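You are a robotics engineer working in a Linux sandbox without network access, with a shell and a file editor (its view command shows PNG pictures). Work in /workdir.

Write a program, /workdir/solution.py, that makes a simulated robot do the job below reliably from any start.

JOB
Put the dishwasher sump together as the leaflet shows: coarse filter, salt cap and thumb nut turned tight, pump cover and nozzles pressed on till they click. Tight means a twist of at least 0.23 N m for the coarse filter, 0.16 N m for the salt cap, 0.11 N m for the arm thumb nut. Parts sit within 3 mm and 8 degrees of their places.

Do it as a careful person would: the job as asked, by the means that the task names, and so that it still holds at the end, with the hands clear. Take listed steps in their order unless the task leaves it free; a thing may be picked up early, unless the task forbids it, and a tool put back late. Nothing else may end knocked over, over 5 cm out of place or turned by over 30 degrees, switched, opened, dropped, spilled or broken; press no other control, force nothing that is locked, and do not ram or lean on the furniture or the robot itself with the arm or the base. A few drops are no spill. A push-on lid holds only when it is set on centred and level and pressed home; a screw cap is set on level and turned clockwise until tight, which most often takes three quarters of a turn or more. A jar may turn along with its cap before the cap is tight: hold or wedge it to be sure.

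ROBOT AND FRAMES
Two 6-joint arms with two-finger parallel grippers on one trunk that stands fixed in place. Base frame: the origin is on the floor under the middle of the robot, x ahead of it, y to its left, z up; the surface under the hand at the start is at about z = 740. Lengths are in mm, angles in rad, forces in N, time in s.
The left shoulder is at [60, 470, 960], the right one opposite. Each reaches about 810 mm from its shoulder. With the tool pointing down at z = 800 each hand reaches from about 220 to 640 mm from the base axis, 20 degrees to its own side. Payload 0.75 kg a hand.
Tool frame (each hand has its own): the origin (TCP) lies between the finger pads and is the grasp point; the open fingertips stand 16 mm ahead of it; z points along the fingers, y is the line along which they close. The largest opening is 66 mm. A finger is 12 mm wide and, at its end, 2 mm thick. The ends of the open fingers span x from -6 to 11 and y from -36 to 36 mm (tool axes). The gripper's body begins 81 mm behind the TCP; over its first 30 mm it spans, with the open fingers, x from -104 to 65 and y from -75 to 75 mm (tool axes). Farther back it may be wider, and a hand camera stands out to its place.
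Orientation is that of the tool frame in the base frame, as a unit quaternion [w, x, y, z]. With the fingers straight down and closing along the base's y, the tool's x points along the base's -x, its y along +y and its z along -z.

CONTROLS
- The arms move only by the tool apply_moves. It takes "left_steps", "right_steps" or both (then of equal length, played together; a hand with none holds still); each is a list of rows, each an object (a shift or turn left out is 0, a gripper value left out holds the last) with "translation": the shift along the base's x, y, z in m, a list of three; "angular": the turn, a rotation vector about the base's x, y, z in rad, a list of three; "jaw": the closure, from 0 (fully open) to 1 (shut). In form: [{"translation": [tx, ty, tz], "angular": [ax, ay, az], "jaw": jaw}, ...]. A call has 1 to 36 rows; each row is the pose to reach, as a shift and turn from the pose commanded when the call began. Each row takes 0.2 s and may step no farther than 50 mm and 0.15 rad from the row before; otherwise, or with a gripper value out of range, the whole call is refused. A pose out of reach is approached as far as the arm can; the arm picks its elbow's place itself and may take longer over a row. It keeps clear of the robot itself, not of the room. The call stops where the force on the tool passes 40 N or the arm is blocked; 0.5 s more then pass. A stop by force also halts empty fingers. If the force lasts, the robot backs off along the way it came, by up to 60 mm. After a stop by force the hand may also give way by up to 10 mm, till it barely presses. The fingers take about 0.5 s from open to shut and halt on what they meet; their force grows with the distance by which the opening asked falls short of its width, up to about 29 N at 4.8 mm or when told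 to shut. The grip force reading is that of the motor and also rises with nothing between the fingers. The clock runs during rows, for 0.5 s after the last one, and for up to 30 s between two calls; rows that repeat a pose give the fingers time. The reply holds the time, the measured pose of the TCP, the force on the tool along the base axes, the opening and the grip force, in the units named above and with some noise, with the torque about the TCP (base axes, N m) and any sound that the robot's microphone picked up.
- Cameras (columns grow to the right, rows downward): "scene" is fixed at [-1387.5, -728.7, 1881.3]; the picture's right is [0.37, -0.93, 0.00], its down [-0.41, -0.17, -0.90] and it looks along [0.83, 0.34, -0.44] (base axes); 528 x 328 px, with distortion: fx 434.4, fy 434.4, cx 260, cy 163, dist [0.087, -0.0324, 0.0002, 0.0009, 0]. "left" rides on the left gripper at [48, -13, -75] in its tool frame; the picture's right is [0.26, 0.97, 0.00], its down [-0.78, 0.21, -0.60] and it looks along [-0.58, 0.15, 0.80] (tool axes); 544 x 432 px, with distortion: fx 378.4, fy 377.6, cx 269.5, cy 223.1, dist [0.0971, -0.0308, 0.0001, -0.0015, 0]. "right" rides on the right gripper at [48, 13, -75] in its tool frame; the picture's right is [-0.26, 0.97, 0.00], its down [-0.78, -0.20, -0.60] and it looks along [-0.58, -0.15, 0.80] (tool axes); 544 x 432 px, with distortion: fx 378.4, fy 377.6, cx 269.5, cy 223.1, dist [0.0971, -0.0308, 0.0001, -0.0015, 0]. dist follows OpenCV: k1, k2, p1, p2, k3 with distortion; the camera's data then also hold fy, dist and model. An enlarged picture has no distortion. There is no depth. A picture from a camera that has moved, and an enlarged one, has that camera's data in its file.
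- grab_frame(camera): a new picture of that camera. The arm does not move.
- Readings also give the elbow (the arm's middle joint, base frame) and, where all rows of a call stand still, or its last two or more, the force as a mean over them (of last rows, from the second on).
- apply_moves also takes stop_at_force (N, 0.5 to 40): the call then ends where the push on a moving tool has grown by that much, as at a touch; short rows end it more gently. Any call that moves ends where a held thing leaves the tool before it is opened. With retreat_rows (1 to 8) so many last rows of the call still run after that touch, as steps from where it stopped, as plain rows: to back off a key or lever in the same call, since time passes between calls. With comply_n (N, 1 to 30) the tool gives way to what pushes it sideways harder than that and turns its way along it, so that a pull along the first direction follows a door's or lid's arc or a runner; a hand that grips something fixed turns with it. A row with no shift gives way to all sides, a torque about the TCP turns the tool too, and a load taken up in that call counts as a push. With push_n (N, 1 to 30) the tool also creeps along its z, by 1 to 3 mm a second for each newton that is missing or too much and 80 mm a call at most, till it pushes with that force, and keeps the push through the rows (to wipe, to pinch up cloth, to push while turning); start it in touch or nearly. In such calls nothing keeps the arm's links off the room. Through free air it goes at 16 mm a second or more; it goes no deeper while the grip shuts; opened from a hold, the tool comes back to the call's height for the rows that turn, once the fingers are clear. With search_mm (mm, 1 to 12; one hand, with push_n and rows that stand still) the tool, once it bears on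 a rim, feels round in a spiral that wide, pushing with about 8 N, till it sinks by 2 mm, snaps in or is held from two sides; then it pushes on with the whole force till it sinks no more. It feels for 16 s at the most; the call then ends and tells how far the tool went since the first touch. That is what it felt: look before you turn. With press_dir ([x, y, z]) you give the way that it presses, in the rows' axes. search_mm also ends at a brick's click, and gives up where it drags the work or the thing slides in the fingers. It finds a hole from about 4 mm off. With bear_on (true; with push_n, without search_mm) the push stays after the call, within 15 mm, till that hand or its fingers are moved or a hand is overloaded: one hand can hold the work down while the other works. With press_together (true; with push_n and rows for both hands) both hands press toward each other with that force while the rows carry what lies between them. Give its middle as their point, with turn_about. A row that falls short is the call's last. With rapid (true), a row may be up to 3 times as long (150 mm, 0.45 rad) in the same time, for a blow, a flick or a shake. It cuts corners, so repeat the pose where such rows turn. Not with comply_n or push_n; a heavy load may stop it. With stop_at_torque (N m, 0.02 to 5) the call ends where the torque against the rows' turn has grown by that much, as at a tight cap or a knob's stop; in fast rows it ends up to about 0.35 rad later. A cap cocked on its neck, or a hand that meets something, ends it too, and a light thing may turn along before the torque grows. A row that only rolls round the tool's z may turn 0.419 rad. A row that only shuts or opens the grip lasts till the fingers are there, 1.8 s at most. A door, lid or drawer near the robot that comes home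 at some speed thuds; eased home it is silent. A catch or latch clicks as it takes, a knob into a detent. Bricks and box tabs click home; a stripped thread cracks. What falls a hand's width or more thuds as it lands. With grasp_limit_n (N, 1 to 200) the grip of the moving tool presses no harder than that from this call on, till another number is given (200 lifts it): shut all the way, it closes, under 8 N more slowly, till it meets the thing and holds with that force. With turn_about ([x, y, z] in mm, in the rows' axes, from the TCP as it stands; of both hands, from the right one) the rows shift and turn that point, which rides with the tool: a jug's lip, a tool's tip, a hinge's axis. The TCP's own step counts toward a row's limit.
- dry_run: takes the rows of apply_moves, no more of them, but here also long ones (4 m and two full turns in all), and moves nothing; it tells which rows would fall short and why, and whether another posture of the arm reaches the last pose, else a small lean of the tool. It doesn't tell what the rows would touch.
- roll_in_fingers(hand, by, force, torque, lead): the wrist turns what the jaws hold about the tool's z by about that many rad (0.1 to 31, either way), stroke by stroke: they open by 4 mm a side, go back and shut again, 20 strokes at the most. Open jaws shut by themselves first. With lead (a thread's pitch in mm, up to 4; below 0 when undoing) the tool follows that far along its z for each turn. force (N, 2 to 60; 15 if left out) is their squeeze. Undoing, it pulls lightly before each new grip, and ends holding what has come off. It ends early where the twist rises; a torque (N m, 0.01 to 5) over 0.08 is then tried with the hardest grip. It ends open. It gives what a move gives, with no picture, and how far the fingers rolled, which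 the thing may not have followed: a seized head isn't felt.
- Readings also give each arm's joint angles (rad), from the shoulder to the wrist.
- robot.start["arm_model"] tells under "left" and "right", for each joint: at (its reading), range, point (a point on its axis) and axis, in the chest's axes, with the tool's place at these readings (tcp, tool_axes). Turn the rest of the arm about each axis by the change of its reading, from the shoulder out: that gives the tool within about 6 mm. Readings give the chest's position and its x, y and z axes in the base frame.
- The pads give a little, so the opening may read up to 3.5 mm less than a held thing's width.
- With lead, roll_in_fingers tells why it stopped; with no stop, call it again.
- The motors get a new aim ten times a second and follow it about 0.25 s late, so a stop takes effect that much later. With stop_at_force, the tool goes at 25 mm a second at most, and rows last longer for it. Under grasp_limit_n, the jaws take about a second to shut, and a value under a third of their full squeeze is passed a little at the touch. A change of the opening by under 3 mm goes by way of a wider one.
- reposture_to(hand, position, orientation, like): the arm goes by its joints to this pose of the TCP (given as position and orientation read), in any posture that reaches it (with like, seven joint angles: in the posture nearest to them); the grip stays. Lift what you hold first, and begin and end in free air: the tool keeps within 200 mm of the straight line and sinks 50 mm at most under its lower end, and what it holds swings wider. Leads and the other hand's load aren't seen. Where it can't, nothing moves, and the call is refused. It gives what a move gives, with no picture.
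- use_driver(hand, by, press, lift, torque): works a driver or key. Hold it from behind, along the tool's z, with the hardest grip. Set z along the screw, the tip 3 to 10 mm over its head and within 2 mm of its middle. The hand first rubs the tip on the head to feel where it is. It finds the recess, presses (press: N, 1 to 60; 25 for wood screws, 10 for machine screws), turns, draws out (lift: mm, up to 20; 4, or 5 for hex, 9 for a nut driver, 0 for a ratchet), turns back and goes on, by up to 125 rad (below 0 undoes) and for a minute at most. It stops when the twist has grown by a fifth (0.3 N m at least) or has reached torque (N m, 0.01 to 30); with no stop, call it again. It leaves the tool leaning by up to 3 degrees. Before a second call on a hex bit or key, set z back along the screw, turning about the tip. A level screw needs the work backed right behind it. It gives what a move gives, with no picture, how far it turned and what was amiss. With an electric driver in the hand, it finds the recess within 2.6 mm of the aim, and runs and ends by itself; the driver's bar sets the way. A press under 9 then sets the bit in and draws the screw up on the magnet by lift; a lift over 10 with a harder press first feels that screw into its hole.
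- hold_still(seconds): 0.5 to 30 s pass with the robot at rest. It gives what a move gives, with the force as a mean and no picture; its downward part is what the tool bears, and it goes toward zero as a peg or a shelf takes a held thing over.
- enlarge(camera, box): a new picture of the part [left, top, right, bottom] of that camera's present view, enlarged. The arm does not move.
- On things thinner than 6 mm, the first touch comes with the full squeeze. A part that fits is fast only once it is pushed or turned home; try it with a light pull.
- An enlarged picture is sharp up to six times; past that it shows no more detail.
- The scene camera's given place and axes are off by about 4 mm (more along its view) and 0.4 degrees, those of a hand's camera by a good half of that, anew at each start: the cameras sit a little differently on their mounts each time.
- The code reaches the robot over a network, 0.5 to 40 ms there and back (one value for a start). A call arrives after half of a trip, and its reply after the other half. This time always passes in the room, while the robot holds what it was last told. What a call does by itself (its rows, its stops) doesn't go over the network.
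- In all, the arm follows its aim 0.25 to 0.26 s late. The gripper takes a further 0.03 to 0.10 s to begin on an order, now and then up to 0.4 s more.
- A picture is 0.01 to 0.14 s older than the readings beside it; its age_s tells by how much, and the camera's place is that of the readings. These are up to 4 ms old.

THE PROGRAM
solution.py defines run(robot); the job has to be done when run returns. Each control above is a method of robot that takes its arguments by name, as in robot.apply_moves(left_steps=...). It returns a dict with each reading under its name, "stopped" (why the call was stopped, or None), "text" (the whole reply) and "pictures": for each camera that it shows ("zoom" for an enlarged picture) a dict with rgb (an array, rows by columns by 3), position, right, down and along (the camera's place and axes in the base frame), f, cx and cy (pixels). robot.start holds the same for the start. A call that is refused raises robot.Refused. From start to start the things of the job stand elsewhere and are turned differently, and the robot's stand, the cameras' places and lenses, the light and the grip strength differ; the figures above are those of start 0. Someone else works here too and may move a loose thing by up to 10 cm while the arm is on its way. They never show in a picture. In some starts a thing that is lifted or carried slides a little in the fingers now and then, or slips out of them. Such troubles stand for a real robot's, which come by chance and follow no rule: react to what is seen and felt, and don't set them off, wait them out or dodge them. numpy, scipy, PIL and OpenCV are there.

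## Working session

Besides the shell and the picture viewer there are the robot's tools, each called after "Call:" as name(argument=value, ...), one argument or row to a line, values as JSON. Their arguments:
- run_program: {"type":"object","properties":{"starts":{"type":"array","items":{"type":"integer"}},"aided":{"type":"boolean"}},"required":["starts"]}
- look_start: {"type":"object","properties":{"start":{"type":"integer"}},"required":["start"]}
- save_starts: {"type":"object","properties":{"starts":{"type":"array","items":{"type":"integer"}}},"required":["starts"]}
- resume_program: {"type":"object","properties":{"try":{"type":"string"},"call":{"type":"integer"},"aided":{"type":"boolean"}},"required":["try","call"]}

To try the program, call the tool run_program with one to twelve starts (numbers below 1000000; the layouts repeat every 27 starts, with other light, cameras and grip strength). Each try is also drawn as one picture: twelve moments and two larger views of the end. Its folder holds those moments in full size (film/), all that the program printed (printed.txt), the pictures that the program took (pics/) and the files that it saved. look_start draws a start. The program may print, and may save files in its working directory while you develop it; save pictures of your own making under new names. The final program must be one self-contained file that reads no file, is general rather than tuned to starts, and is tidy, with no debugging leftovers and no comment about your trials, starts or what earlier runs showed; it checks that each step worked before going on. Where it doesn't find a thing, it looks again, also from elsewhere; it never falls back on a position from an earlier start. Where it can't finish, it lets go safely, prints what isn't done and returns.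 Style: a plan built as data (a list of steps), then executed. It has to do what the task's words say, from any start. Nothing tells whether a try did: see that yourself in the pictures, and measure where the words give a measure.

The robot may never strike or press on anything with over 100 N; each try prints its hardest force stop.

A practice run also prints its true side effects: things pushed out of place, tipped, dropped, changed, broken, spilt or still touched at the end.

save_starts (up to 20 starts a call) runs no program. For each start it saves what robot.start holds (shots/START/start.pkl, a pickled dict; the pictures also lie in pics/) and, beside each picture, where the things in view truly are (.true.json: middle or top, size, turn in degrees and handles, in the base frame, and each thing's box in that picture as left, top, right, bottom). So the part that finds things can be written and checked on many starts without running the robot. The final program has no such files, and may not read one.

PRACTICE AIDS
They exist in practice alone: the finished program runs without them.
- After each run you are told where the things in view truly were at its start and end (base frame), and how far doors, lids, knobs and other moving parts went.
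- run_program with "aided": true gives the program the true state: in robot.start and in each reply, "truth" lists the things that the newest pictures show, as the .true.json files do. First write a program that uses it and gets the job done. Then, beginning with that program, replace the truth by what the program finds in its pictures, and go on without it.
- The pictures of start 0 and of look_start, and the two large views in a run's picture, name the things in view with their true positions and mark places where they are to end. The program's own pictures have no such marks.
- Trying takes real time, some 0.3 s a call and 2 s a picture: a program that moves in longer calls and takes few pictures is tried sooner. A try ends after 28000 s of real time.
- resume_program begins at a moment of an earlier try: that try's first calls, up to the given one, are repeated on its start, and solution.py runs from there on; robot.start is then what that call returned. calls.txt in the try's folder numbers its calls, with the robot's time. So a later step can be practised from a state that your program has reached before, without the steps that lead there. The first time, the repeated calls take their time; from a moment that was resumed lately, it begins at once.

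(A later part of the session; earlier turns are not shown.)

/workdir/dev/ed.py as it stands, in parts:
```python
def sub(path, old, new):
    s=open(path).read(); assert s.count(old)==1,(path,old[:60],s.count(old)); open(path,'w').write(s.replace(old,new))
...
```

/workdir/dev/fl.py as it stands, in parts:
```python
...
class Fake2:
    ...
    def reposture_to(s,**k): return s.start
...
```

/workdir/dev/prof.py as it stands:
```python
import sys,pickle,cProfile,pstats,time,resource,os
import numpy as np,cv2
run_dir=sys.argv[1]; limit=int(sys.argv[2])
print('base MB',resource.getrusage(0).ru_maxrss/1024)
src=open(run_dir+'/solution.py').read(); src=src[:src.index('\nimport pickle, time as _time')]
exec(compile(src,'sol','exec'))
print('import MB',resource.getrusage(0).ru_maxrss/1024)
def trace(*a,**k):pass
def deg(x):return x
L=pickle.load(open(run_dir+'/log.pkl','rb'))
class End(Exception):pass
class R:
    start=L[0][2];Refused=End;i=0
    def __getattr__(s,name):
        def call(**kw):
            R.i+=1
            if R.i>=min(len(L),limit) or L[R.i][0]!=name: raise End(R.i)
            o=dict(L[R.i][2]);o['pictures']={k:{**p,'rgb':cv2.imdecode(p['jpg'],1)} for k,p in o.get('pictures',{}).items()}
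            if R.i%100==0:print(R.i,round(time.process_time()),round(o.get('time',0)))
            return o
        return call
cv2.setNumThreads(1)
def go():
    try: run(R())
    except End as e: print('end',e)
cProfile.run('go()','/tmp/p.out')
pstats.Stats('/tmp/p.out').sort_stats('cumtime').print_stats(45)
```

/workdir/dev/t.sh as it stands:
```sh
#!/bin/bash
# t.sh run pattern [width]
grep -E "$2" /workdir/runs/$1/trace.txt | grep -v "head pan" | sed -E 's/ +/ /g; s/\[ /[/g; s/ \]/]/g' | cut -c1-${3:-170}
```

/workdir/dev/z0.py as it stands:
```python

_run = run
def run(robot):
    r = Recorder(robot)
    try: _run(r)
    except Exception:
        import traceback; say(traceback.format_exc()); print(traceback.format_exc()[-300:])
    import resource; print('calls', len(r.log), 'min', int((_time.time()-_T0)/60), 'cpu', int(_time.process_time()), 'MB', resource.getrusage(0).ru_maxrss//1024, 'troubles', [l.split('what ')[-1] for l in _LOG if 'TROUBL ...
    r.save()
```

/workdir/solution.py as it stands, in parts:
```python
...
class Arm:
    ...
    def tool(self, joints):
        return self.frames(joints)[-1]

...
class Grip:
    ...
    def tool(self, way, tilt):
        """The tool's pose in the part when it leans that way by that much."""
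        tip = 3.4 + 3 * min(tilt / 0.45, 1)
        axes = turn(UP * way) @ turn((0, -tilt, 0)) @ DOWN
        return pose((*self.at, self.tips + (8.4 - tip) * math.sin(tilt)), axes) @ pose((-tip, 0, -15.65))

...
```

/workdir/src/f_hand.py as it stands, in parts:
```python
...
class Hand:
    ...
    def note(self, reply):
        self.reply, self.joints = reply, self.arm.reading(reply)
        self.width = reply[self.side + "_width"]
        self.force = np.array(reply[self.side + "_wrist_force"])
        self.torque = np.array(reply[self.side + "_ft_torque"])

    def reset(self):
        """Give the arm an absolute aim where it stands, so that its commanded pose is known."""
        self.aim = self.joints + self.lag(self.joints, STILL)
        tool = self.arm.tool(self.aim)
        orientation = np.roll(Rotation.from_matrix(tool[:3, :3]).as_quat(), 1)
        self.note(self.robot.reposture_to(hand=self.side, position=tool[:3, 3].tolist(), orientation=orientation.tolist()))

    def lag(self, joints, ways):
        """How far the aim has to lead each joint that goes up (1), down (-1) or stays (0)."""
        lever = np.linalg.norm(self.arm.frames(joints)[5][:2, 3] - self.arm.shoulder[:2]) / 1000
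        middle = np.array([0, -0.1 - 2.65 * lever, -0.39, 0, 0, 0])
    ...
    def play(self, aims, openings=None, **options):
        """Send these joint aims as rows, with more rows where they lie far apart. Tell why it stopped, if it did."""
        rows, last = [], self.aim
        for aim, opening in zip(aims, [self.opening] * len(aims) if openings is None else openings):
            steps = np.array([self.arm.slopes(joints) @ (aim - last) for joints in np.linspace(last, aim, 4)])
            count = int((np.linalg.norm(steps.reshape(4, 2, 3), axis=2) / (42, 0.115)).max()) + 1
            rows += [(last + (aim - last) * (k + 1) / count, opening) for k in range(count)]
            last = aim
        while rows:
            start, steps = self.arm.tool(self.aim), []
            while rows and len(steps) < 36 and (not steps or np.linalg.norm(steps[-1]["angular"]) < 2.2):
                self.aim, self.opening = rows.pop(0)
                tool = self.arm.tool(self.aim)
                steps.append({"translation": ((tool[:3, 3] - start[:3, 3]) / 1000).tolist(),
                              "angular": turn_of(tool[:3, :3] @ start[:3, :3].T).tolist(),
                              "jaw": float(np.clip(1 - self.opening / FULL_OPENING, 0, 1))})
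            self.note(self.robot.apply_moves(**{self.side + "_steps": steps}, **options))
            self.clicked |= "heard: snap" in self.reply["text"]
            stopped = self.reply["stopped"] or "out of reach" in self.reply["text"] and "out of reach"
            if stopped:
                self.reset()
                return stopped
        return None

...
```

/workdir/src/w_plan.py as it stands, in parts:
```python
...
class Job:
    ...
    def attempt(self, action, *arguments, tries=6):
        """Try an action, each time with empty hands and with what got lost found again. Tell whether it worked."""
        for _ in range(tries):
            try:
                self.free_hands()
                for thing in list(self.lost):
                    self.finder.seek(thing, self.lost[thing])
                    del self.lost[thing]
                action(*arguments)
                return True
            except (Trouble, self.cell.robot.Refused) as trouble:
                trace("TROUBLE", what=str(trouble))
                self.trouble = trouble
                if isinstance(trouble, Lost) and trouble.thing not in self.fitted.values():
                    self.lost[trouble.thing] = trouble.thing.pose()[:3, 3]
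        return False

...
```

```bash
cd /workdir && cat > /tmp/e2.py <<'E'
exec(open('/workdir/dev/ed.py').read())
sub('src/f_hand.py','''        self.note(self.robot.reposture_to(hand=self.side, position=tool[:3, 3].tolist(), orientation=orientation.tolist()))
''','''        try:
            self.note(self.robot.reposture_to(hand=self.side, position=tool[:3, 3].tolist(), orientation=orientation.tolist()))
        except self.robot.Refused:
            self.aim = self.joints
''')
sub('src/f_hand.py','''            self.note(self.robot.apply_moves(**{self.side + "_steps": steps}, **options))
''','''            try:
                self.note(self.robot.apply_moves(**{self.side + "_steps": steps}, **options))
            except self.robot.Refused as refusal:
                self.reset()
                return str(refusal)
''')
sub('src/w_plan.py','''            except (Trouble, self.cell.robot.Refused) as trouble:
                trace("TROUBLE", what=str(trouble))''','''            except (Trouble, ValueError, self.cell.robot.Refused) as trouble:
                trace("TROUBLE", what=str(trouble) if isinstance(trouble, Trouble) else __import__("traceback").format_exc()[-400:])''')
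sub('dev/prof.py',"src=open(run_dir+'/solution.py').read()","src=open('/workdir/solution.py').read()")
sub('dev/prof.py',"class End(Exception):pass","class End(BaseException):pass\nclass Ref(Exception):pass")
sub('dev/prof.py',"Refused=End","Refused=Ref")
sub('dev/prof.py',"def trace(*a,**k):pass","def trace(t,**k):\n    if t in('candidate','TROUBLE','obstacles'):print(t,str({n:getattr(v,'name',v) for n,v in k.items() if n!='colour'})[:200])")
sub('dev/prof.py',"print_stats(45)","print_stats(0);print('MB',resource.getrusage(0).ru_maxrss/1024)")
sub('dev/prof.py',"class R:","L=L[:limit+1]\nclass R:")
E
python3 /tmp/e2.py && ./mk.sh dev/z0.py && timeout 560 python3 dev/prof.py runs/032_start8 220 2>&1 | cut -c1-200 | grep -v '^$' | head -50
```

```text
base MB 43.69140625
import MB 80.19140625
candidate {'thing': 'spray arm', 'at': array([290., -46., 740.]), 'share': 0.7431693989071039, 'gap': 0.2459566690255857}
candidate {'thing': 'flat screen', 'at': array([616., 160., 740.]), 'share': 0.9126984126984127, 'gap': 0.574159959972612}
candidate {'thing': 'seal', 'at': array([442., 172., 749.]), 'share': 1.0, 'gap': 1.084076934933542}
candidate {'thing': 'coarse filter', 'at': array([ 614., -318.,  740.]), 'share': 0.7337962962962963, 'gap': 0.5524343272945123}
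candidate {'thing': 'salt cap', 'at': array([ 332., -286.,  740.]), 'share': 0.6954022988505747, 'gap': 0.6651356197753505}
candidate {'thing': 'fine filter', 'at': array([324., 178., 740.]), 'share': 0.8834498834498834, 'gap': 0.402609900736789}
candidate {'thing': 'pump cover', 'at': array([ 376., -194.,  740.]), 'share': 0.7126865671641791, 'gap': 0.34914242807555745}
candidate {'thing': 'bearing ring', 'at': array([ 630., -236.,  740.]), 'share': 0.8272506082725061, 'gap': 1.0179826036324673}
candidate {'thing': 'blue nozzle', 'at': array([410.,  58., 740.]), 'share': 0.8641509433962264, 'gap': 1.0290797930568358}
candidate {'thing': 'blue nozzle', 'at': array([ 372., -130.,  740.]), 'share': 0.8759398496240601, 'gap': 1.1100991466607542}
candidate {'thing': 'orange nozzle', 'at': array([ 550., -266.,  740.]), 'share': 0.9283154121863799, 'gap': 0.8341214654861046}
candidate {'thing': 'orange nozzle', 'at': array([ 670., -114.,  740.]), 'share': 0.819327731092437, 'gap': 0.6859295878727559}
candidate {'thing': 'thumb nut', 'at': array([ 448., -300.,  740.]), 'share': 0.608421052631579, 'gap': 0.3830799989995304}
candidate {'thing': 'impeller', 'at': array([390., -22., 740.]), 'share': 0.8558139534883721, 'gap': 0.46691401654453935}
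obstacles {'found': [(array([ 326., -468.]), 18, np.int64(0)), (array([ 326., -400.]), 18, np.int64(3)), (array([ 328., -536.]), 18, np.int64(3)), (array([ 526., -526.]), 26, np.int64(6)), (array([362
100 115 0
end 174
Wed Dec 23 14:04:34 2026    /tmp/p.out
         14641933 function calls (14586427 primitive calls) in 124.160 seconds
MB 305.91796875
```

Call:
run_program(
  starts=[108,109,110,111,112,114,118,119,121,123,128,133],
  aided=true,
)

```text
start 108: the program ran to its end; ended at 1643 s after 1128 calls; force stops 0; side effects: none; picture: runs/034_start108/film.png
truly, at the start (base frame, mm): dishwasher sump middle [525.0, 35.0, 798.0], turned -90.0 degrees; sump seal middle [321.0, 192.0, 751.0], turned -115.0 degrees; flat screen middle [595.0, 259.0, 750.0], turned -91.0 degrees; fine filter middle [408.0, 163.0, 769.0], turned 172.0 degrees; pump impeller middle [658.0, -44.0, 753.0], turned -141.0 degrees; bearing ring middle [403.0, -176.0, 744.0], turned 133.0 degrees; spray arm middle [322.0, -31.0, 750.0], turned -83.0 degrees; coarse filter middle [630.0, -207.0, 773.0], turned 179.0 degrees; pump cover middle [494.0, -223.0, 756.0], turned 18.0 degrees; salt cap middle [483.0, -139.0, 750.0], turned 168.0 degrees; arm thumb nut middle [403.0, -37.0, 749.0], turned -76.0 degrees; blue nozzle middle [347.0, 291.0, 747.0], turned -119.0 degrees; orange nozzle middle [414.0, -228.0, 749.0], turned -119.0 degrees; blue nozzle middle [409.0, -93.0, 747.0], turned -109.0 degrees; seal rest middle [321.0, 192.0, 744.0], turned -115.0 degrees; yellow baby bottle middle [400.0, -305.0, 796.0], turned -90.0 degrees
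truly, at the end (base frame, mm): dishwasher sump middle [501.0, 58.0, 798.0], turned -90.0 degrees; flat screen middle [501.0, 126.0, 800.0], turned -90.0 degrees; fine filter middle [493.0, 126.0, 779.0], turned 172.0 degrees; spray arm middle [535.0, 49.0, 842.0], turned -90.0 degrees; coarse filter middle [493.0, 126.0, 795.0], turned 21.0 degrees; pump cover middle [457.0, 48.0, 802.0], turned 111.0 degrees; salt cap middle [470.0, -28.0, 798.0], turned 169.0 degrees; arm thumb nut middle [535.0, 49.0, 855.0], turned -95.0 degrees; blue nozzle middle [535.0, 109.0, 854.0], turned -119.0 degrees; orange nozzle middle [535.0, -56.0, 855.0], turned 40.0 degrees; orange nozzle middle [535.0, 155.0, 855.0], turned 55.0 degrees; outlet pipe middle [310.0, 405.0, 777.0], turned -90.0 degrees; dip tube middle [395.0, 447.0, 774.0], turned -90.0 degrees; yellow baby bottle middle [400.0, -305.0, 796.0], turned -90.0 degrees; trap cup middle [393.0, 367.0, 764.0], turned -90.0 degrees; bottle teat middle [315.0, -436.0, 758.0], turned -90.0 degrees
The sump is put together.
calls 1129 min 47 cpu 261 MB 260 troubles []

start 109: the program ran to its end; ended at 2125 s after 1432 calls; force stops 0; side effects: none; picture: runs/034_start109/film.png
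truly, at the start (base frame, mm): dishwasher sump middle [519.0, -60.0, 798.0], turned -84.0 degrees; sump seal middle [430.0, 188.0, 751.0], turned -90.0 degrees; flat screen middle [577.0, 138.0, 750.0], turned -100.0 degrees; fine filter middle [310.0, 244.0, 769.0], turned 95.0 degrees; pump impeller middle [477.0, -233.0, 753.0], turned -132.0 degrees; bearing ring middle [316.0, -107.0, 744.0], turned -59.0 degrees; spray arm middle [391.0, -65.0, 750.0], turned -91.0 degrees; coarse filter middle [594.0, -257.0, 773.0], turned 69.0 degrees; pump cover middle [457.0, -305.0, 756.0], turned -77.0 degrees; salt cap middle [361.0, -308.0, 750.0], turned -141.0 degrees; arm thumb nut middle [284.0, -308.0, 749.0], turned 69.0 degrees; blue nozzle middle [240.0, -31.0, 747.0], turned 62.0 degrees; orange nozzle middle [390.0, 98.0, 749.0], turned -104.0 degrees; blue nozzle middle [306.0, -196.0, 747.0], turned 168.0 degrees; orange nozzle middle [331.0, 76.0, 749.0], turned -13.0 degrees; seal rest middle [430.0, 188.0, 744.0], turned -90.0 degrees
truly, at the end (base frame, mm): dishwasher sump middle [505.0, -71.0, 798.0], turned -91.0 degrees; flat screen middle [507.0, -3.0, 800.0], turned -91.0 degrees; fine filter middle [499.0, -2.0, 779.0], turned 114.0 degrees; bearing ring middle [539.0, -81.0, 828.0], turned -84.0 degrees; spray arm middle [539.0, -81.0, 842.0], turned -91.0 degrees; coarse filter middle [498.0, -3.0, 795.0], turned -93.0 degrees; pump cover middle [461.0, -80.0, 802.0], turned -97.0 degrees; salt cap middle [472.0, -156.0, 798.0], turned -53.0 degrees; arm thumb nut middle [539.0, -82.0, 855.0], turned -124.0 degrees; orange nozzle middle [537.0, -187.0, 855.0], turned -87.0 degrees; blue nozzle middle [541.0, -21.0, 854.0], turned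 -31.0 degrees; orange nozzle middle [541.0, 24.0, 855.0], turned 85.0 degrees; yellow baby bottle middle [400.0, -405.0, 796.0], turned -90.0 degrees; upturned half bowl middle [460.0, 485.0, 793.0], turned -90.0 degrees; dip tube middle [395.0, 347.0, 774.0], turned -90.0 degrees; outlet pipe middle [310.0, 305.0, 777.0], turned -90.0 degrees
The sump is put together.
calls 1433 min 60 cpu 278 MB 258 troubles ['the salt cap is not where it was', 'the sump is not where it was', 'the thumb nut is not where it was', 'the spray arm is not where it was', 'the spray arm is not where it was', 'the spray arm is not where it was']

start 110: the program ran to its end; ended at 1802 s after 1198 calls; force stops 0; side effects: none; picture: runs/034_start110/film.png
truly, at the start (base frame, mm): dishwasher sump middle [521.0, -18.0, 798.0], turned -91.0 degrees; sump seal middle [362.0, 111.0, 751.0], turned -101.0 degrees; flat screen middle [524.0, 194.0, 750.0], turned -168.0 degrees; fine filter middle [291.0, 223.0, 769.0], turned 5.0 degrees; pump impeller middle [642.0, 34.0, 753.0], turned -89.0 degrees; bearing ring middle [377.0, -249.0, 744.0], turned 154.0 degrees; spray arm middle [297.0, -70.0, 750.0], turned -88.0 degrees; coarse filter middle [639.0, -230.0, 773.0], turned 1.0 degrees; pump cover middle [523.0, -215.0, 756.0], turned 129.0 degrees; salt cap middle [388.0, 27.0, 750.0], turned -84.0 degrees; blue nozzle middle [391.0, 203.0, 747.0], turned 45.0 degrees; orange nozzle middle [401.0, -96.0, 749.0], turned 135.0 degrees; blue nozzle middle [328.0, -275.0, 747.0], turned -88.0 degrees; orange nozzle middle [429.0, -168.0, 749.0], turned 36.0 degrees; seal rest middle [362.0, 111.0, 744.0], turned -101.0 degrees; trap cup middle [393.0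, 317.0, 764.0], turned -90.0 degrees
truly, at the end (base frame, mm): dishwasher sump middle [510.0, -31.0, 798.0], turned -97.0 degrees; flat screen middle [519.0, 36.0, 800.0], turned -98.0 degrees; bearing ring middle [542.0, -45.0, 828.0], turned -1.0 degrees; spray arm middle [542.0, -45.0, 842.0], turned 83.0 degrees; coarse filter middle [511.0, 38.0, 795.0], turned -142.0 degrees; pump cover middle [465.0, -35.0, 802.0], turned 141.0 degrees; salt cap middle [467.0, -112.0, 798.0], turned -91.0 degrees; arm thumb nut middle [542.0, -45.0, 855.0], turned -137.0 degrees; blue nozzle middle [550.0, 14.0, 853.0], turned -154.0 degrees; orange nozzle middle [555.0, 60.0, 855.0], turned 156.0 degrees; blue nozzle middle [534.0, -105.0, 854.0], turned -63.0 degrees; orange nozzle middle [528.0, -150.0, 855.0], turned 0.0 degrees; yellow baby bottle middle [400.0, -355.0, 796.0], turned -90.0 degrees; outlet pipe middle [310.0, 355.0, 777.0], turned -90.0 degrees; dip tube middle [395.0, 397.0, 774.0], turned -90.0 degrees; upturned half bowl middle [460.0, 535.0, 793.0], turned -90.0 degrees
The sump is put together.
calls 1199 min 54 cpu 282 MB 274 troubles ['the sump is not where it was', 'the spray arm is not where it was']

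start 111: the program ran to its end; ended at 2312 s after 1533 calls; force stops 0; side effects: none; picture: runs/034_start111/film.png
truly, at the start (base frame, mm): dishwasher sump middle [565.0, 51.0, 798.0], turned -101.0 degrees; sump seal middle [382.0, 313.0, 751.0], turned -91.0 degrees; flat screen middle [526.0, 288.0, 750.0], turned 146.0 degrees; fine filter middle [291.0, 338.0, 769.0], turned 111.0 degrees; pump impeller middle [289.0, -148.0, 753.0], turned -6.0 degrees; bearing ring middle [263.0, 72.0, 744.0], turned 31.0 degrees; spray arm middle [329.0, 141.0, 750.0], turned -91.0 degrees; coarse filter middle [695.0, -191.0, 773.0], turned 9.0 degrees; pump cover middle [507.0, -135.0, 756.0], turned 24.0 degrees; salt cap middle [381.0, -105.0, 750.0], turned -121.0 degrees; arm thumb nut middle [309.0, -91.0, 749.0], turned 90.0 degrees; blue nozzle middle [417.0, 77.0, 747.0], turned -112.0 degrees; orange nozzle middle [435.0, 165.0, 749.0], turned -176.0 degrees; orange nozzle middle [377.0, -3.0, 749.0], turned 64.0 degrees; yellow baby bottle middle [400.0, -255.0, 796.0], turned -90.0 degrees; bottle teat middle [315.0, -250.0, 758.0], turned -90.0 degrees
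truly, at the end (base frame, mm): dishwasher sump middle [554.0, 53.0, 798.0], turned -103.0 degrees; flat screen middle [569.0, 118.0, 800.0], turned -103.0 degrees; fine filter middle [561.0, 121.0, 779.0], turned 99.0 degrees; bearing ring middle [585.0, 35.0, 828.0], turned -129.0 degrees; spray arm middle [585.0, 36.0, 842.0], turned -99.0 degrees; coarse filter middle [561.0, 121.0, 795.0], turned 13.0 degrees; pump cover middle [509.0, 53.0, 802.0], turned 62.0 degrees; salt cap middle [504.0, -24.0, 798.0], turned -123.0 degrees; arm thumb nut middle [585.0, 35.0, 855.0], turned 135.0 degrees; blue nozzle middle [595.0, 95.0, 853.0], turned -101.0 degrees; blue nozzle middle [576.0, -23.0, 854.0], turned -137.0 degrees; orange nozzle middle [602.0, 140.0, 855.0], turned 86.0 degrees; outlet pipe middle [310.0, 455.0, 777.0], turned -90.0 degrees; trap cup middle [393.0, 417.0, 764.0], turned -90.0 degrees; dip tube middle [395.0, 497.0, 774.0], turned -90.0 degrees; bottle teat middle [315.0, -386.0, 758.0], turned -90.0 degrees
The sump is put together.
calls 1534 min 67 cpu 345 MB 255 troubles ['the spray arm is not where it was', 'the spray arm is not where it was', 'the spray arm is not where it was', 'the spray arm is not where it was', 'the sump is not where it was', 'the spray arm does not stay in line with the sump']

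start 112: the program ran to its end; ended at 1712 s after 1175 calls; force stops 0; side effects: none; picture: runs/034_start112/film.png
truly, at the start (base frame, mm): dishwasher sump middle [523.0, 4.0, 798.0], turned -98.0 degrees; sump seal middle [397.0, 222.0, 751.0], turned -95.0 degrees; flat screen middle [545.0, 195.0, 750.0], turned -90.0 degrees; fine filter middle [316.0, 213.0, 769.0], turned 26.0 degrees; pump impeller middle [322.0, -172.0, 753.0], turned -132.0 degrees; bearing ring middle [455.0, -164.0, 744.0], turned 150.0 degrees; spray arm middle [310.0, -5.0, 750.0], turned -90.0 degrees; coarse filter middle [594.0, -283.0, 773.0], turned -10.0 degrees; pump cover middle [484.0, -234.0, 756.0], turned -27.0 degrees; salt cap middle [370.0, -249.0, 750.0], turned -108.0 degrees; arm thumb nut middle [257.0, -163.0, 749.0], turned 107.0 degrees; blue nozzle middle [494.0, 280.0, 747.0], turned -138.0 degrees; blue nozzle middle [384.0, -6.0, 747.0], turned -108.0 degrees; orange nozzle middle [371.0, 43.0, 749.0], turned -26.0 degrees; trap cup middle [393.0, 317.0, 764.0], turned -90.0 degrees; seal rest middle [397.0, 222.0, 744.0], turned -95.0 degrees
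truly, at the end (base frame, mm): dishwasher sump middle [519.0, 1.0, 798.0], turned -100.0 degrees; flat screen middle [531.0, 67.0, 800.0], turned -99.0 degrees; fine filter middle [523.0, 69.0, 779.0], turned 27.0 degrees; bearing ring middle [551.0, -15.0, 828.0], turned 139.0 degrees; spray arm middle [551.0, -16.0, 842.0], turned -100.0 degrees; coarse filter middle [523.0, 69.0, 795.0], turned 177.0 degrees; pump cover middle [474.0, -2.0, 802.0], turned -12.0 degrees; salt cap middle [472.0, -79.0, 798.0], turned -128.0 degrees; arm thumb nut middle [551.0, -15.0, 855.0], turned -95.0 degrees; orange nozzle middle [533.0, -120.0, 855.0], turned -86.0 degrees; blue nozzle middle [561.0, 43.0, 853.0], turned -86.0 degrees; orange nozzle middle [568.0, 89.0, 855.0], turned -14.0 degrees; yellow baby bottle middle [400.0, -355.0, 796.0], turned -90.0 degrees; outlet pipe middle [310.0, 355.0, 777.0], turned -90.0 degrees; dip tube middle [395.0, 397.0, 774.0], turned -90.0 degrees; bottle teat middle [315.0, -418.0, 758.0], turned -90.0 degrees
The sump is put together.
calls 1176 min 49 cpu 234 MB 251 troubles ['the pump cover is not where it was']

start 114: the program ran to its end; ended at 1883 s after 1325 calls; force stops 0; side effects: none; picture: runs/034_start114/film.png
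truly, at the start (base frame, mm): dishwasher sump middle [545.0, 102.0, 798.0], turned -99.0 degrees; sump seal middle [402.0, 295.0, 751.0], turned -86.0 degrees; flat screen middle [538.0, 298.0, 750.0], turned -88.0 degrees; fine filter middle [323.0, 272.0, 769.0], turned -86.0 degrees; pump impeller middle [375.0, 70.0, 753.0], turned -121.0 degrees; spray arm middle [310.0, 95.0, 750.0], turned -90.0 degrees; coarse filter middle [571.0, -119.0, 773.0], turned 4.0 degrees; pump cover middle [491.0, -85.0, 756.0], turned -27.0 degrees; salt cap middle [331.0, -113.0, 750.0], turned 119.0 degrees; arm thumb nut middle [253.0, 81.0, 749.0], turned -82.0 degrees; blue nozzle middle [377.0, 141.0, 747.0], turned -101.0 degrees; orange nozzle middle [401.0, 15.0, 749.0], turned -132.0 degrees; trap cup middle [393.0, 417.0, 764.0], turned -90.0 degrees; seal rest middle [402.0, 295.0, 744.0], turned -86.0 degrees; outlet pipe middle [310.0, 455.0, 777.0], turned -90.0 degrees; yellow baby bottle middle [400.0, -255.0, 796.0], turned -90.0 degrees
truly, at the end (base frame, mm): dishwasher sump middle [541.0, 104.0, 798.0], turned -102.0 degrees; flat screen middle [556.0, 170.0, 800.0], turned -102.0 degrees; fine filter middle [548.0, 173.0, 779.0], turned -79.0 degrees; spray arm middle [572.0, 88.0, 842.0], turned -102.0 degrees; coarse filter middle [548.0, 172.0, 795.0], turned -139.0 degrees; pump cover middle [496.0, 104.0, 802.0], turned 11.0 degrees; salt cap middle [492.0, 27.0, 798.0], turned 137.0 degrees; arm thumb nut middle [572.0, 87.0, 855.0], turned 125.0 degrees; blue nozzle middle [560.0, 29.0, 853.0], turned 99.0 degrees; orange nozzle middle [550.0, -15.0, 855.0], turned 96.0 degrees; blue nozzle middle [585.0, 147.0, 854.0], turned -89.0 degrees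; orange nozzle middle [595.0, 191.0, 855.0], turned -175.0 degrees; outlet pipe middle [310.0, 455.0, 777.0], turned -90.0 degrees; trap cup middle [393.0, 417.0, 764.0], turned -90.0 degrees; dip tube middle [395.0, 497.0, 774.0], turned -90.0 degrees; bottle teat middle [315.0, -386.0, 758.0], turned -90.0 degrees
The sump is put together.
calls 1326 min 55 cpu 248 MB 260 troubles ['the impeller is not where it was', 'the sump is not where it was', 'the sump is not where it was', 'the spray arm is not where it was']

start 118: the program ran to its end; ended at 1639 s after 1196 calls; force stops 0; side effects: none; picture: runs/034_start118/film.png
truly, at the start (base frame, mm): dishwasher sump middle [525.0, -165.0, 798.0], turned -90.0 degrees; sump seal middle [402.0, 69.0, 751.0], turned -93.0 degrees; flat screen middle [576.0, 55.0, 750.0], turned 105.0 degrees; fine filter middle [279.0, 110.0, 769.0], turned 27.0 degrees; pump impeller middle [408.0, -162.0, 753.0], turned 130.0 degrees; bearing ring middle [419.0, -222.0, 744.0], turned 178.0 degrees; spray arm middle [290.0, -112.0, 750.0], turned -86.0 degrees; coarse filter middle [604.0, -404.0, 773.0], turned -12.0 degrees; pump cover middle [438.0, -399.0, 756.0], turned -56.0 degrees; salt cap middle [327.0, -349.0, 750.0], turned 73.0 degrees; arm thumb nut middle [529.0, -339.0, 749.0], turned 150.0 degrees; blue nozzle middle [349.0, -218.0, 747.0], turned 151.0 degrees; orange nozzle middle [638.0, -146.0, 749.0], turned -14.0 degrees; blue nozzle middle [393.0, -331.0, 747.0], turned 13.0 degrees; orange nozzle middle [456.0, -325.0, 749.0], turned 171.0 degrees; seal rest middle [402.0, 69.0, 744.0], turned -93.0 degrees
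truly, at the end (base frame, mm): dishwasher sump middle [523.0, -163.0, 798.0], turned -88.0 degrees; flat screen middle [522.0, -96.0, 800.0], turned -88.0 degrees; fine filter middle [513.0, -96.0, 779.0], turned 0.0 degrees; pump impeller middle [480.0, -175.0, 799.0], turned 95.0 degrees; spray arm middle [558.0, -172.0, 842.0], turned -99.0 degrees; coarse filter middle [513.0, -96.0, 795.0], turned -164.0 degrees; pump cover middle [480.0, -175.0, 802.0], turned -35.0 degrees; salt cap middle [494.0, -250.0, 798.0], turned 76.0 degrees; arm thumb nut middle [558.0, -172.0, 855.0], turned 168.0 degrees; blue nozzle middle [549.0, -231.0, 853.0], turned 130.0 degrees; orange nozzle middle [366.0, -58.0, 749.0], turned 37.0 degrees; blue nozzle middle [567.0, -112.0, 853.0], turned 18.0 degrees; orange nozzle middle [456.0, -325.0, 749.0], turned 171.0 degrees; yellow baby bottle middle [400.0, -505.0, 796.0], turned -90.0 degrees; upturned half bowl middle [460.0, 385.0, 793.0], turned -90.0 degrees; bottle teat middle [315.0, -500.0, 758.0], turned -90.0 degrees
Not done: orange nozzle, orange nozzle (the sump is not where it was).
calls 1197 min 48 cpu 257 MB 256 troubles ['the impeller is not where it was', 'the impeller does not go on', 'the sump is not where it was', 'the sump is not where it was', 'the sump is not where it was', 'the sump is not where it was', 'the sump is not where it was', 'the sump is not where it was']

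start 119: the program ran to its end; ended at 1995 s after 1388 calls; force stops 0; side effects: none; picture: runs/034_start119/film.png
truly, at the start (base frame, mm): dishwasher sump middle [532.0, 76.0, 798.0], turned -95.0 degrees; sump seal middle [396.0, 235.0, 751.0], turned -101.0 degrees; flat screen middle [558.0, 303.0, 750.0], turned -95.0 degrees; fine filter middle [306.0, 325.0, 769.0], turned 12.0 degrees; pump impeller middle [434.0, -91.0, 753.0], turned -34.0 degrees; bearing ring middle [257.0, 28.0, 744.0], turned -84.0 degrees; spray arm middle [322.0, 88.0, 750.0], turned -87.0 degrees; coarse filter middle [553.0, -173.0, 773.0], turned -62.0 degrees; pump cover middle [330.0, -105.0, 756.0], turned -64.0 degrees; salt cap middle [684.0, -184.0, 750.0], turned 43.0 degrees; arm thumb nut middle [392.0, 47.0, 749.0], turned -16.0 degrees; blue nozzle middle [456.0, 381.0, 747.0], turned 30.0 degrees; orange nozzle middle [625.0, 228.0, 749.0], turned -129.0 degrees; blue nozzle middle [368.0, -195.0, 747.0], turned -123.0 degrees; orange nozzle middle [471.0, -156.0, 749.0], turned -89.0 degrees; trap cup middle [393.0, 417.0, 764.0], turned -90.0 degrees
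truly, at the end (base frame, mm): dishwasher sump middle [527.0, 73.0, 798.0], turned -98.0 degrees; flat screen middle [537.0, 140.0, 800.0], turned -98.0 degrees; fine filter middle [529.0, 141.0, 779.0], turned 5.0 degrees; spray arm middle [559.0, 58.0, 842.0], turned -99.0 degrees; coarse filter middle [529.0, 141.0, 795.0], turned 117.0 degrees; pump cover middle [482.0, 69.0, 802.0], turned -43.0 degrees; salt cap middle [483.0, -8.0, 798.0], turned 65.0 degrees; arm thumb nut middle [559.0, 58.0, 855.0], turned 16.0 degrees; blue nozzle middle [568.0, 117.0, 853.0], turned -134.0 degrees; orange nozzle middle [575.0, 163.0, 855.0], turned -74.0 degrees; orange nozzle middle [543.0, -46.0, 855.0], turned -18.0 degrees; outlet pipe middle [310.0, 455.0, 777.0], turned -90.0 degrees; trap cup middle [393.0, 417.0, 764.0], turned -90.0 degrees; dip tube middle [395.0, 497.0, 774.0], turned -90.0 degrees; bottle teat middle [315.0, -386.0, 758.0], turned -90.0 degrees; vent insert middle [315.0, -475.0, 749.0], turned -90.0 degrees
The sump is put together.
calls 1389 min 58 cpu 281 MB 266 troubles ['the flat screen is not where it was', 'the spray arm is not where it was', 'the blue nozzle has tipped in the fingers', 'the spray arm is not where it was', 'the spray arm is not where it was', 'the orange nozzle has tipped in the fingers', 'the spray arm is not where it was']

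start 121: the program ran to its end; ended at 1921 s after 1242 calls; force stops 0; side effects: none; picture: runs/034_start121/film.png
truly, at the start (base frame, mm): dishwasher sump middle [565.0, 8.0, 798.0], turned -96.0 degrees; sump seal middle [401.0, 192.0, 751.0], turned -64.0 degrees; flat screen middle [541.0, 212.0, 750.0], turned -97.0 degrees; fine filter middle [374.0, 74.0, 769.0], turned -71.0 degrees; pump impeller middle [434.0, -26.0, 753.0], turned 116.0 degrees; bearing ring middle [293.0, -264.0, 744.0], turned -108.0 degrees; spray arm middle [299.0, -9.0, 750.0], turned -89.0 degrees; coarse filter middle [557.0, -174.0, 773.0], turned -29.0 degrees; pump cover middle [621.0, -281.0, 756.0], turned 60.0 degrees; salt cap middle [404.0, -198.0, 750.0], turned -26.0 degrees; arm thumb nut middle [529.0, -249.0, 749.0], turned -115.0 degrees; blue nozzle middle [251.0, -71.0, 747.0], turned -93.0 degrees; orange nozzle middle [376.0, -118.0, 749.0], turned 77.0 degrees; blue nozzle middle [424.0, -291.0, 747.0], turned 51.0 degrees; orange nozzle middle [386.0, -280.0, 749.0], turned -10.0 degrees; yellow baby bottle middle [400.0, -355.0, 796.0], turned -90.0 degrees
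truly, at the end (base frame, mm): dishwasher sump middle [557.0, -10.0, 798.0], turned -108.0 degrees; flat screen middle [578.0, 54.0, 800.0], turned -108.0 degrees; fine filter middle [570.0, 57.0, 779.0], turned -65.0 degrees; bearing ring middle [586.0, -29.0, 828.0], turned 34.0 degrees; spray arm middle [586.0, -30.0, 842.0], turned -108.0 degrees; coarse filter middle [570.0, 57.0, 795.0], turned 175.0 degrees; pump cover middle [512.0, -6.0, 802.0], turned 143.0 degrees; salt cap middle [500.0, -82.0, 798.0], turned -34.0 degrees; arm thumb nut middle [586.0, -30.0, 855.0], turned -4.0 degrees; blue nozzle middle [604.0, 27.0, 853.0], turned 19.0 degrees; orange nozzle middle [618.0, 71.0, 855.0], turned 99.0 degrees; blue nozzle middle [567.0, -87.0, 854.0], turned -160.0 degrees; orange nozzle middle [553.0, -130.0, 855.0], turned 102.0 degrees; yellow baby bottle middle [400.0, -355.0, 796.0], turned -90.0 degrees; outlet pipe middle [310.0, 355.0, 777.0], turned -90.0 degrees; dip tube middle [395.0, 397.0, 774.0], turned -90.0 degrees
The sump is put together.
calls 1243 min 54 cpu 252 MB 260 troubles ['the sump is not where it was']

start 123: the program ran to its end; ended at 1606 s after 1109 calls; force stops 6, the hardest at 67 N; side effects: none; picture: runs/034_start123/film.png
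truly, at the start (base frame, mm): dishwasher sump middle [507.0, -77.0, 798.0], turned -92.0 degrees; sump seal middle [364.0, 150.0, 751.0], turned -62.0 degrees; flat screen middle [527.0, 156.0, 750.0], turned 93.0 degrees; fine filter middle [355.0, 51.0, 769.0], turned 13.0 degrees; pump impeller middle [294.0, -66.0, 753.0], turned -49.0 degrees; spray arm middle [647.0, -96.0, 750.0], turned 91.0 degrees; coarse filter middle [651.0, -278.0, 773.0], turned 118.0 degrees; pump cover middle [474.0, -290.0, 756.0], turned -55.0 degrees; salt cap middle [358.0, -303.0, 750.0], turned 84.0 degrees; arm thumb nut middle [353.0, -74.0, 749.0], turned 57.0 degrees; blue nozzle middle [397.0, -213.0, 747.0], turned 142.0 degrees; orange nozzle middle [385.0, -6.0, 749.0], turned 175.0 degrees; blue nozzle middle [536.0, -296.0, 747.0], turned -74.0 degrees; seal rest middle [364.0, 150.0, 744.0], turned -62.0 degrees; trap cup middle [393.0, 267.0, 764.0], turned -90.0 degrees; yellow baby bottle middle [400.0, -405.0, 796.0], turned -90.0 degrees
truly, at the end (base frame, mm): dishwasher sump middle [462.0, -81.0, 798.0], turned -92.0 degrees; flat screen middle [465.0, -12.0, 800.0], turned -94.0 degrees; fine filter middle [457.0, -12.0, 779.0], turned 1.0 degrees; bearing ring middle [496.0, -92.0, 828.0], turned 104.0 degrees; spray arm middle [496.0, -92.0, 842.0], turned 94.0 degrees; coarse filter middle [457.0, -12.0, 795.0], turned -40.0 degrees; pump cover middle [417.0, -89.0, 802.0], turned -37.0 degrees; salt cap middle [426.0, -165.0, 798.0], turned 62.0 degrees; arm thumb nut middle [495.0, -92.0, 855.0], turned 113.0 degrees; orange nozzle middle [385.0, -6.0, 749.0], turned 175.0 degrees; blue nozzle middle [491.0, -33.0, 853.0], turned 4.0 degrees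; orange nozzle middle [488.0, 13.0, 855.0], turned -35.0 degrees; yellow baby bottle middle [400.0, -405.0, 796.0], turned -90.0 degrees; dip tube middle [395.0, 347.0, 774.0], turned -90.0 degrees; upturned half bowl middle [460.0, 485.0, 793.0], turned -90.0 degrees; outlet pipe middle [310.0, 305.0, 777.0], turned -90.0 degrees
Not done: orange nozzle (the fingers did not get down round the orange nozzle).
calls 1110 min 48 cpu 297 MB 288 troubles ['the orange nozzle is not where it was', 'the fingers did not get down round the orange nozzle', 'the fingers did not get down round the orange nozzle', 'the fingers did not get down round the orange nozzle', 'the fingers did not get down round the orange nozzle', 'the fingers did not get down round the orange nozzle', 'the fingers did not get down round the orange nozzle']

start 128: the program ran to its end; ended at 429 s after 208 calls; force stops 2, the hardest at 40 N; side effects: none; picture: runs/034_start128/film.png
truly, at the start (base frame, mm): dishwasher sump middle [636.0, -64.0, 798.0], turned -93.0 degrees; sump seal middle [468.0, 166.0, 751.0], turned -89.0 degrees; flat screen middle [657.0, 152.0, 750.0], turned 110.0 degrees; fine filter middle [385.0, 204.0, 769.0], turned -26.0 degrees; pump impeller middle [739.0, -356.0, 753.0], turned -86.0 degrees; bearing ring middle [677.0, -222.0, 744.0], turned -160.0 degrees; spray arm middle [410.0, -55.0, 750.0], turned -90.0 degrees; coarse filter middle [671.0, -322.0, 773.0], turned 88.0 degrees; pump cover middle [544.0, -286.0, 756.0], turned -65.0 degrees; salt cap middle [422.0, -297.0, 750.0], turned 66.0 degrees; arm thumb nut middle [345.0, -58.0, 749.0], turned -43.0 degrees; orange nozzle middle [485.0, 106.0, 749.0], turned 28.0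 degrees; blue nozzle middle [457.0, -35.0, 747.0], turned -96.0 degrees; vent insert middle [415.0, -691.0, 749.0], turned -90.0 degrees; seal rest middle [468.0, 166.0, 744.0], turned -89.0 degrees; vent insert middle [415.0, -625.0, 749.0], turned -90.0 degrees
truly, at the end (base frame, mm): dishwasher sump middle [596.0, -42.0, 798.0], turned -95.0 degrees; sump seal middle [595.0, 26.0, 788.0], turned 156.0 degrees; flat screen middle [657.0, 152.0, 750.0], turned 110.0 degrees; fine filter middle [385.0, 204.0, 769.0], turned -26.0 degrees; pump impeller middle [739.0, -356.0, 753.0], turned -86.0 degrees; bearing ring middle [677.0, -222.0, 744.0], turned -160.0 degrees; spray arm middle [410.0, -55.0, 750.0], turned -90.0 degrees; coarse filter middle [671.0, -322.0, 773.0], turned 88.0 degrees; pump cover middle [544.0, -286.0, 756.0], turned -65.0 degrees; salt cap middle [422.0, -297.0, 750.0], turned 66.0 degrees; arm thumb nut middle [345.0, -58.0, 749.0], turned -43.0 degrees; orange nozzle middle [516.0, -203.0, 749.0], turned -147.0 degrees; outlet pipe middle [410.0, 305.0, 777.0], turned -90.0 degrees; yellow baby bottle middle [500.0, -405.0, 796.0], turned -90.0 degrees; bottle teat middle [415.0, -400.0, 758.0], turned -90.0 degrees; bottle teat middle [415.0, -468.0, 758.0], turned -90.0 degrees
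Not done: impeller, flat screen, pump cover, fine filter, salt cap, bearing ring, coarse filter, spray arm, thumb nut, blue nozzle, blue nozzle, orange nozzle, orange nozzle (the impeller is not where it was).
calls 209 min 17 cpu 134 MB 258 troubles ['the fingers did not get down round the impeller', 'the fingers did not get down round the impeller', 'the fingers did not get down round the impeller', 'the impeller is not where it was', 'the impeller is not where it was', 'the impeller is not where it was']

start 133: the program ran to its end; ended at 1782 s after 1147 calls; force stops 0; side effects: none; picture: runs/034_start133/film.png
truly, at the start (base frame, mm): dishwasher sump middle [510.0, -9.0, 798.0], turned -79.0 degrees; sump seal middle [402.0, 217.0, 751.0], turned -86.0 degrees; flat screen middle [555.0, 206.0, 750.0], turned 115.0 degrees; fine filter middle [317.0, 204.0, 769.0], turned 76.0 degrees; pump impeller middle [374.0, -259.0, 753.0], turned -95.0 degrees; bearing ring middle [262.0, -354.0, 744.0], turned -110.0 degrees; spray arm middle [295.0, 5.0, 750.0], turned -86.0 degrees; coarse filter middle [601.0, -242.0, 773.0], turned 18.0 degrees; pump cover middle [288.0, -196.0, 756.0], turned 168.0 degrees; salt cap middle [491.0, -278.0, 750.0], turned -90.0 degrees; arm thumb nut middle [403.0, -189.0, 749.0], turned 94.0 degrees; blue nozzle middle [381.0, 23.0, 747.0], turned -65.0 degrees; orange nozzle middle [637.0, 97.0, 749.0], turned -88.0 degrees; blue nozzle middle [646.0, 45.0, 747.0], turned -45.0 degrees; orange nozzle middle [648.0, -61.0, 749.0], turned 141.0 degrees; yellow baby bottle middle [400.0, -355.0, 796.0], turned -90.0 degrees
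truly, at the end (base frame, mm): dishwasher sump middle [480.0, 19.0, 798.0], turned -80.0 degrees; flat screen middle [468.0, 86.0, 800.0], turned -80.0 degrees; fine filter middle [460.0, 84.0, 779.0], turned 85.0 degrees; spray arm middle [515.0, 15.0, 842.0], turned -81.0 degrees; coarse filter middle [460.0, 85.0, 795.0], turned -126.0 degrees; pump cover middle [438.0, 2.0, 802.0], turned 169.0 degrees; salt cap middle [463.0, -71.0, 798.0], turned 50.0 degrees; arm thumb nut middle [515.0, 15.0, 855.0], turned -16.0 degrees; orange nozzle middle [498.0, 119.0, 855.0], turned -75.0 degrees; blue nozzle middle [505.0, 74.0, 853.0], turned -15.0 degrees; orange nozzle middle [659.0, 20.0, 749.0], turned 172.0 degrees; yellow baby bottle middle [400.0, -355.0, 796.0], turned -90.0 degrees; outlet pipe middle [310.0, 355.0, 777.0], turned -90.0 degrees; dip tube middle [395.0, 397.0, 774.0], turned -90.0 degrees; bottle teat middle [315.0, -418.0, 758.0], turned -90.0 degrees; trap cup middle [393.0, 317.0, 764.0], turned -90.0 degrees
Not done: orange nozzle (no hand can bring the orange nozzle to its place).
calls 1148 min 52 cpu 288 MB 295 troubles ['the orange nozzle is not where it was', "the right hand doesn't reach", 'no hand can bring the orange nozzle to its place', 'no hand can bring the orange nozzle to its place', 'no hand can bring the orange nozzle to its place', 'no hand can bring the orange nozzle to its place', 'no hand can bring the orange nozzle to its place', 'no hand can bring the orange nozzle to its place']
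```

```bash
cd /workdir; cat runs/034_start108/printed.txt | cut -c1-300; ./dev/t.sh 034_start118 'TROUBLE|sight .* (sump|spray)|KEEP|square|route' 130 | tail -42
```

```text
The sump is put together.
calls 1129 min 47 cpu 261 MB 260 troubles []
[1076] sight right spray arm True 0.72 238 f 378 sur 0 [10.04 34.16 93. -0.4 -0.25 -179.51]
[1076] square angle -0.50
[1076] route blue nozzle right merit -4.21 tilt,way,yaw [15. 20. -80.] None
[1088] sight right sump True 1.00 12 f 378 sur 0 [526.47 -168.52 -0.04 0.09 0.29 -88.33]
[1088] sight right spray arm True 0.88 244 f 378 sur 8 [10. 34.09 93.01 -0.05 0.66 -179.69]
[1102] sight right sump True 1.00 12 f 378 sur 0 [526.39 -168.46 -0.04 0.09 0.29 -88.33]
[1102] sight right spray arm True 0.81 226 f 378 sur 1081 [10.23 33.88 93.01 0.17 -2.05 174.63]
[1105] sight right sump True 0.88 25 f 378 sur 0 [526.35 -168.45 -0.04 0.09 0.29 -88.34]
[1105] sight right spray arm True 0.90 254 f 378 sur 1 [10.26 33.9 93.01 0.03 -2.06 174.72]
[1120] sight right sump True 0.83 30 f 378 sur 1 [526.33 -168.51 -0.04 0.09 0.29 -88.31]
[1120] sight right spray arm True 0.76 240 f 378 sur 541 [10.41 33.63 92.96 -0.04 -2.8 170.62]
[1123] sight right sump True 0.92 26 f 378 sur 0 [526.26 -168.51 -0.04 0.09 0.29 -88.33]
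[1123] sight right spray arm True 0.91 254 f 378 sur 3 [10.37 33.7 92.97 -0.26 -2.6 170.61]
[1142] sight right sump True 0.87 31 f 378 sur 0 [526.33 -168.52 -0.04 0.09 0.29 -88.35]
[1142] sight right spray arm True 0.78 195 f 378 sur 543 [9.83 33.89 92.99 -0.49 -2.98 166.57]
[1143] KEEP blue nozzle
[1145] sight right sump True 0.96 106 f 378 sur 1 [526.3 -168.52 -0.04 0.09 0.29 -88.35]
[1145] sight right spray arm True 0.61 187 f 378 sur 0 [9.85 34.12 93.01 -0.31 -2.73 167.44]
[1145] square angle 12.56
[1145] route blue nozzle right merit -0.35 tilt,way,yaw [0. 40. -100.] None
[1157] sight right sump True 0.90 40 f 378 sur 0 [526.31 -168.51 -0.04 0.09 0.29 -88.34]
[1157] sight right spray arm True 0.59 276 f 378 sur 1 [9.73 34.15 93.01 -0.04 -2.39 167.43]
[1172] sight right sump True 0.89 56 f 378 sur 0 [526.33 -168.41 -0.04 0.09 0.29 -88.33]
[1172] sight right spray arm True 0.44 229 f 378 sur 343 [9.3 33.15 92.94 -0.07 -2.36 170.57]
[1173] KEEP orange nozzle
[1175] sight right sump True 0.95 105 f 378 sur 0 [526.19 -168.35 -0.04 0.09 0.29 -88.35]
[1175] TROUBLE what the sump is not where it was
[1177] sight right sump True 0.97 120 f 390 sur 2 [526.3 -168.37 -0.04 0.09 0.29 -88.4]
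[1179] sight right sump True 0.95 107 f 378 sur 0 [526.26 -168.38 -0.04 0.09 0.29 -88.4]
[1179] TROUBLE what the sump is not where it was
[1181] sight right sump True 0.96 120 f 390 sur 1 [526.18 -168.42 -0.04 0.09 0.29 -88.41]
[1183] sight right sump True 0.92 111 f 378 sur 0 [526.21 -168.39 -0.04 0.09 0.29 -88.42]
[1183] TROUBLE what the sump is not where it was
[1185] sight right sump True 0.96 121 f 390 sur 0 [526.19 -168.36 -0.04 0.09 0.29 -88.44]
[1187] sight right sump True 0.98 104 f 378 sur 0 [526.2 -168.39 -0.04 0.09 0.29 -88.43]
[1187] TROUBLE what the sump is not where it was
[1189] sight right sump True 0.98 122 f 390 sur 0 [526.17 -168.41 -0.04 0.09 0.29 -88.44]
[1191] sight right sump True 0.92 107 f 378 sur 0 [526.14 -168.4 -0.04 0.09 0.29 -88.43]
[1191] TROUBLE what the sump is not where it was
[1193] sight right sump True 0.96 122 f 390 sur 0 [526.16 -168.41 -0.04 0.09 0.29 -88.45]
[1195] sight right sump True 0.96 103 f 378 sur 0 [526.17 -168.41 -0.04 0.09 0.29 -88.44]
[1195] TROUBLE what the sump is not where it was
```

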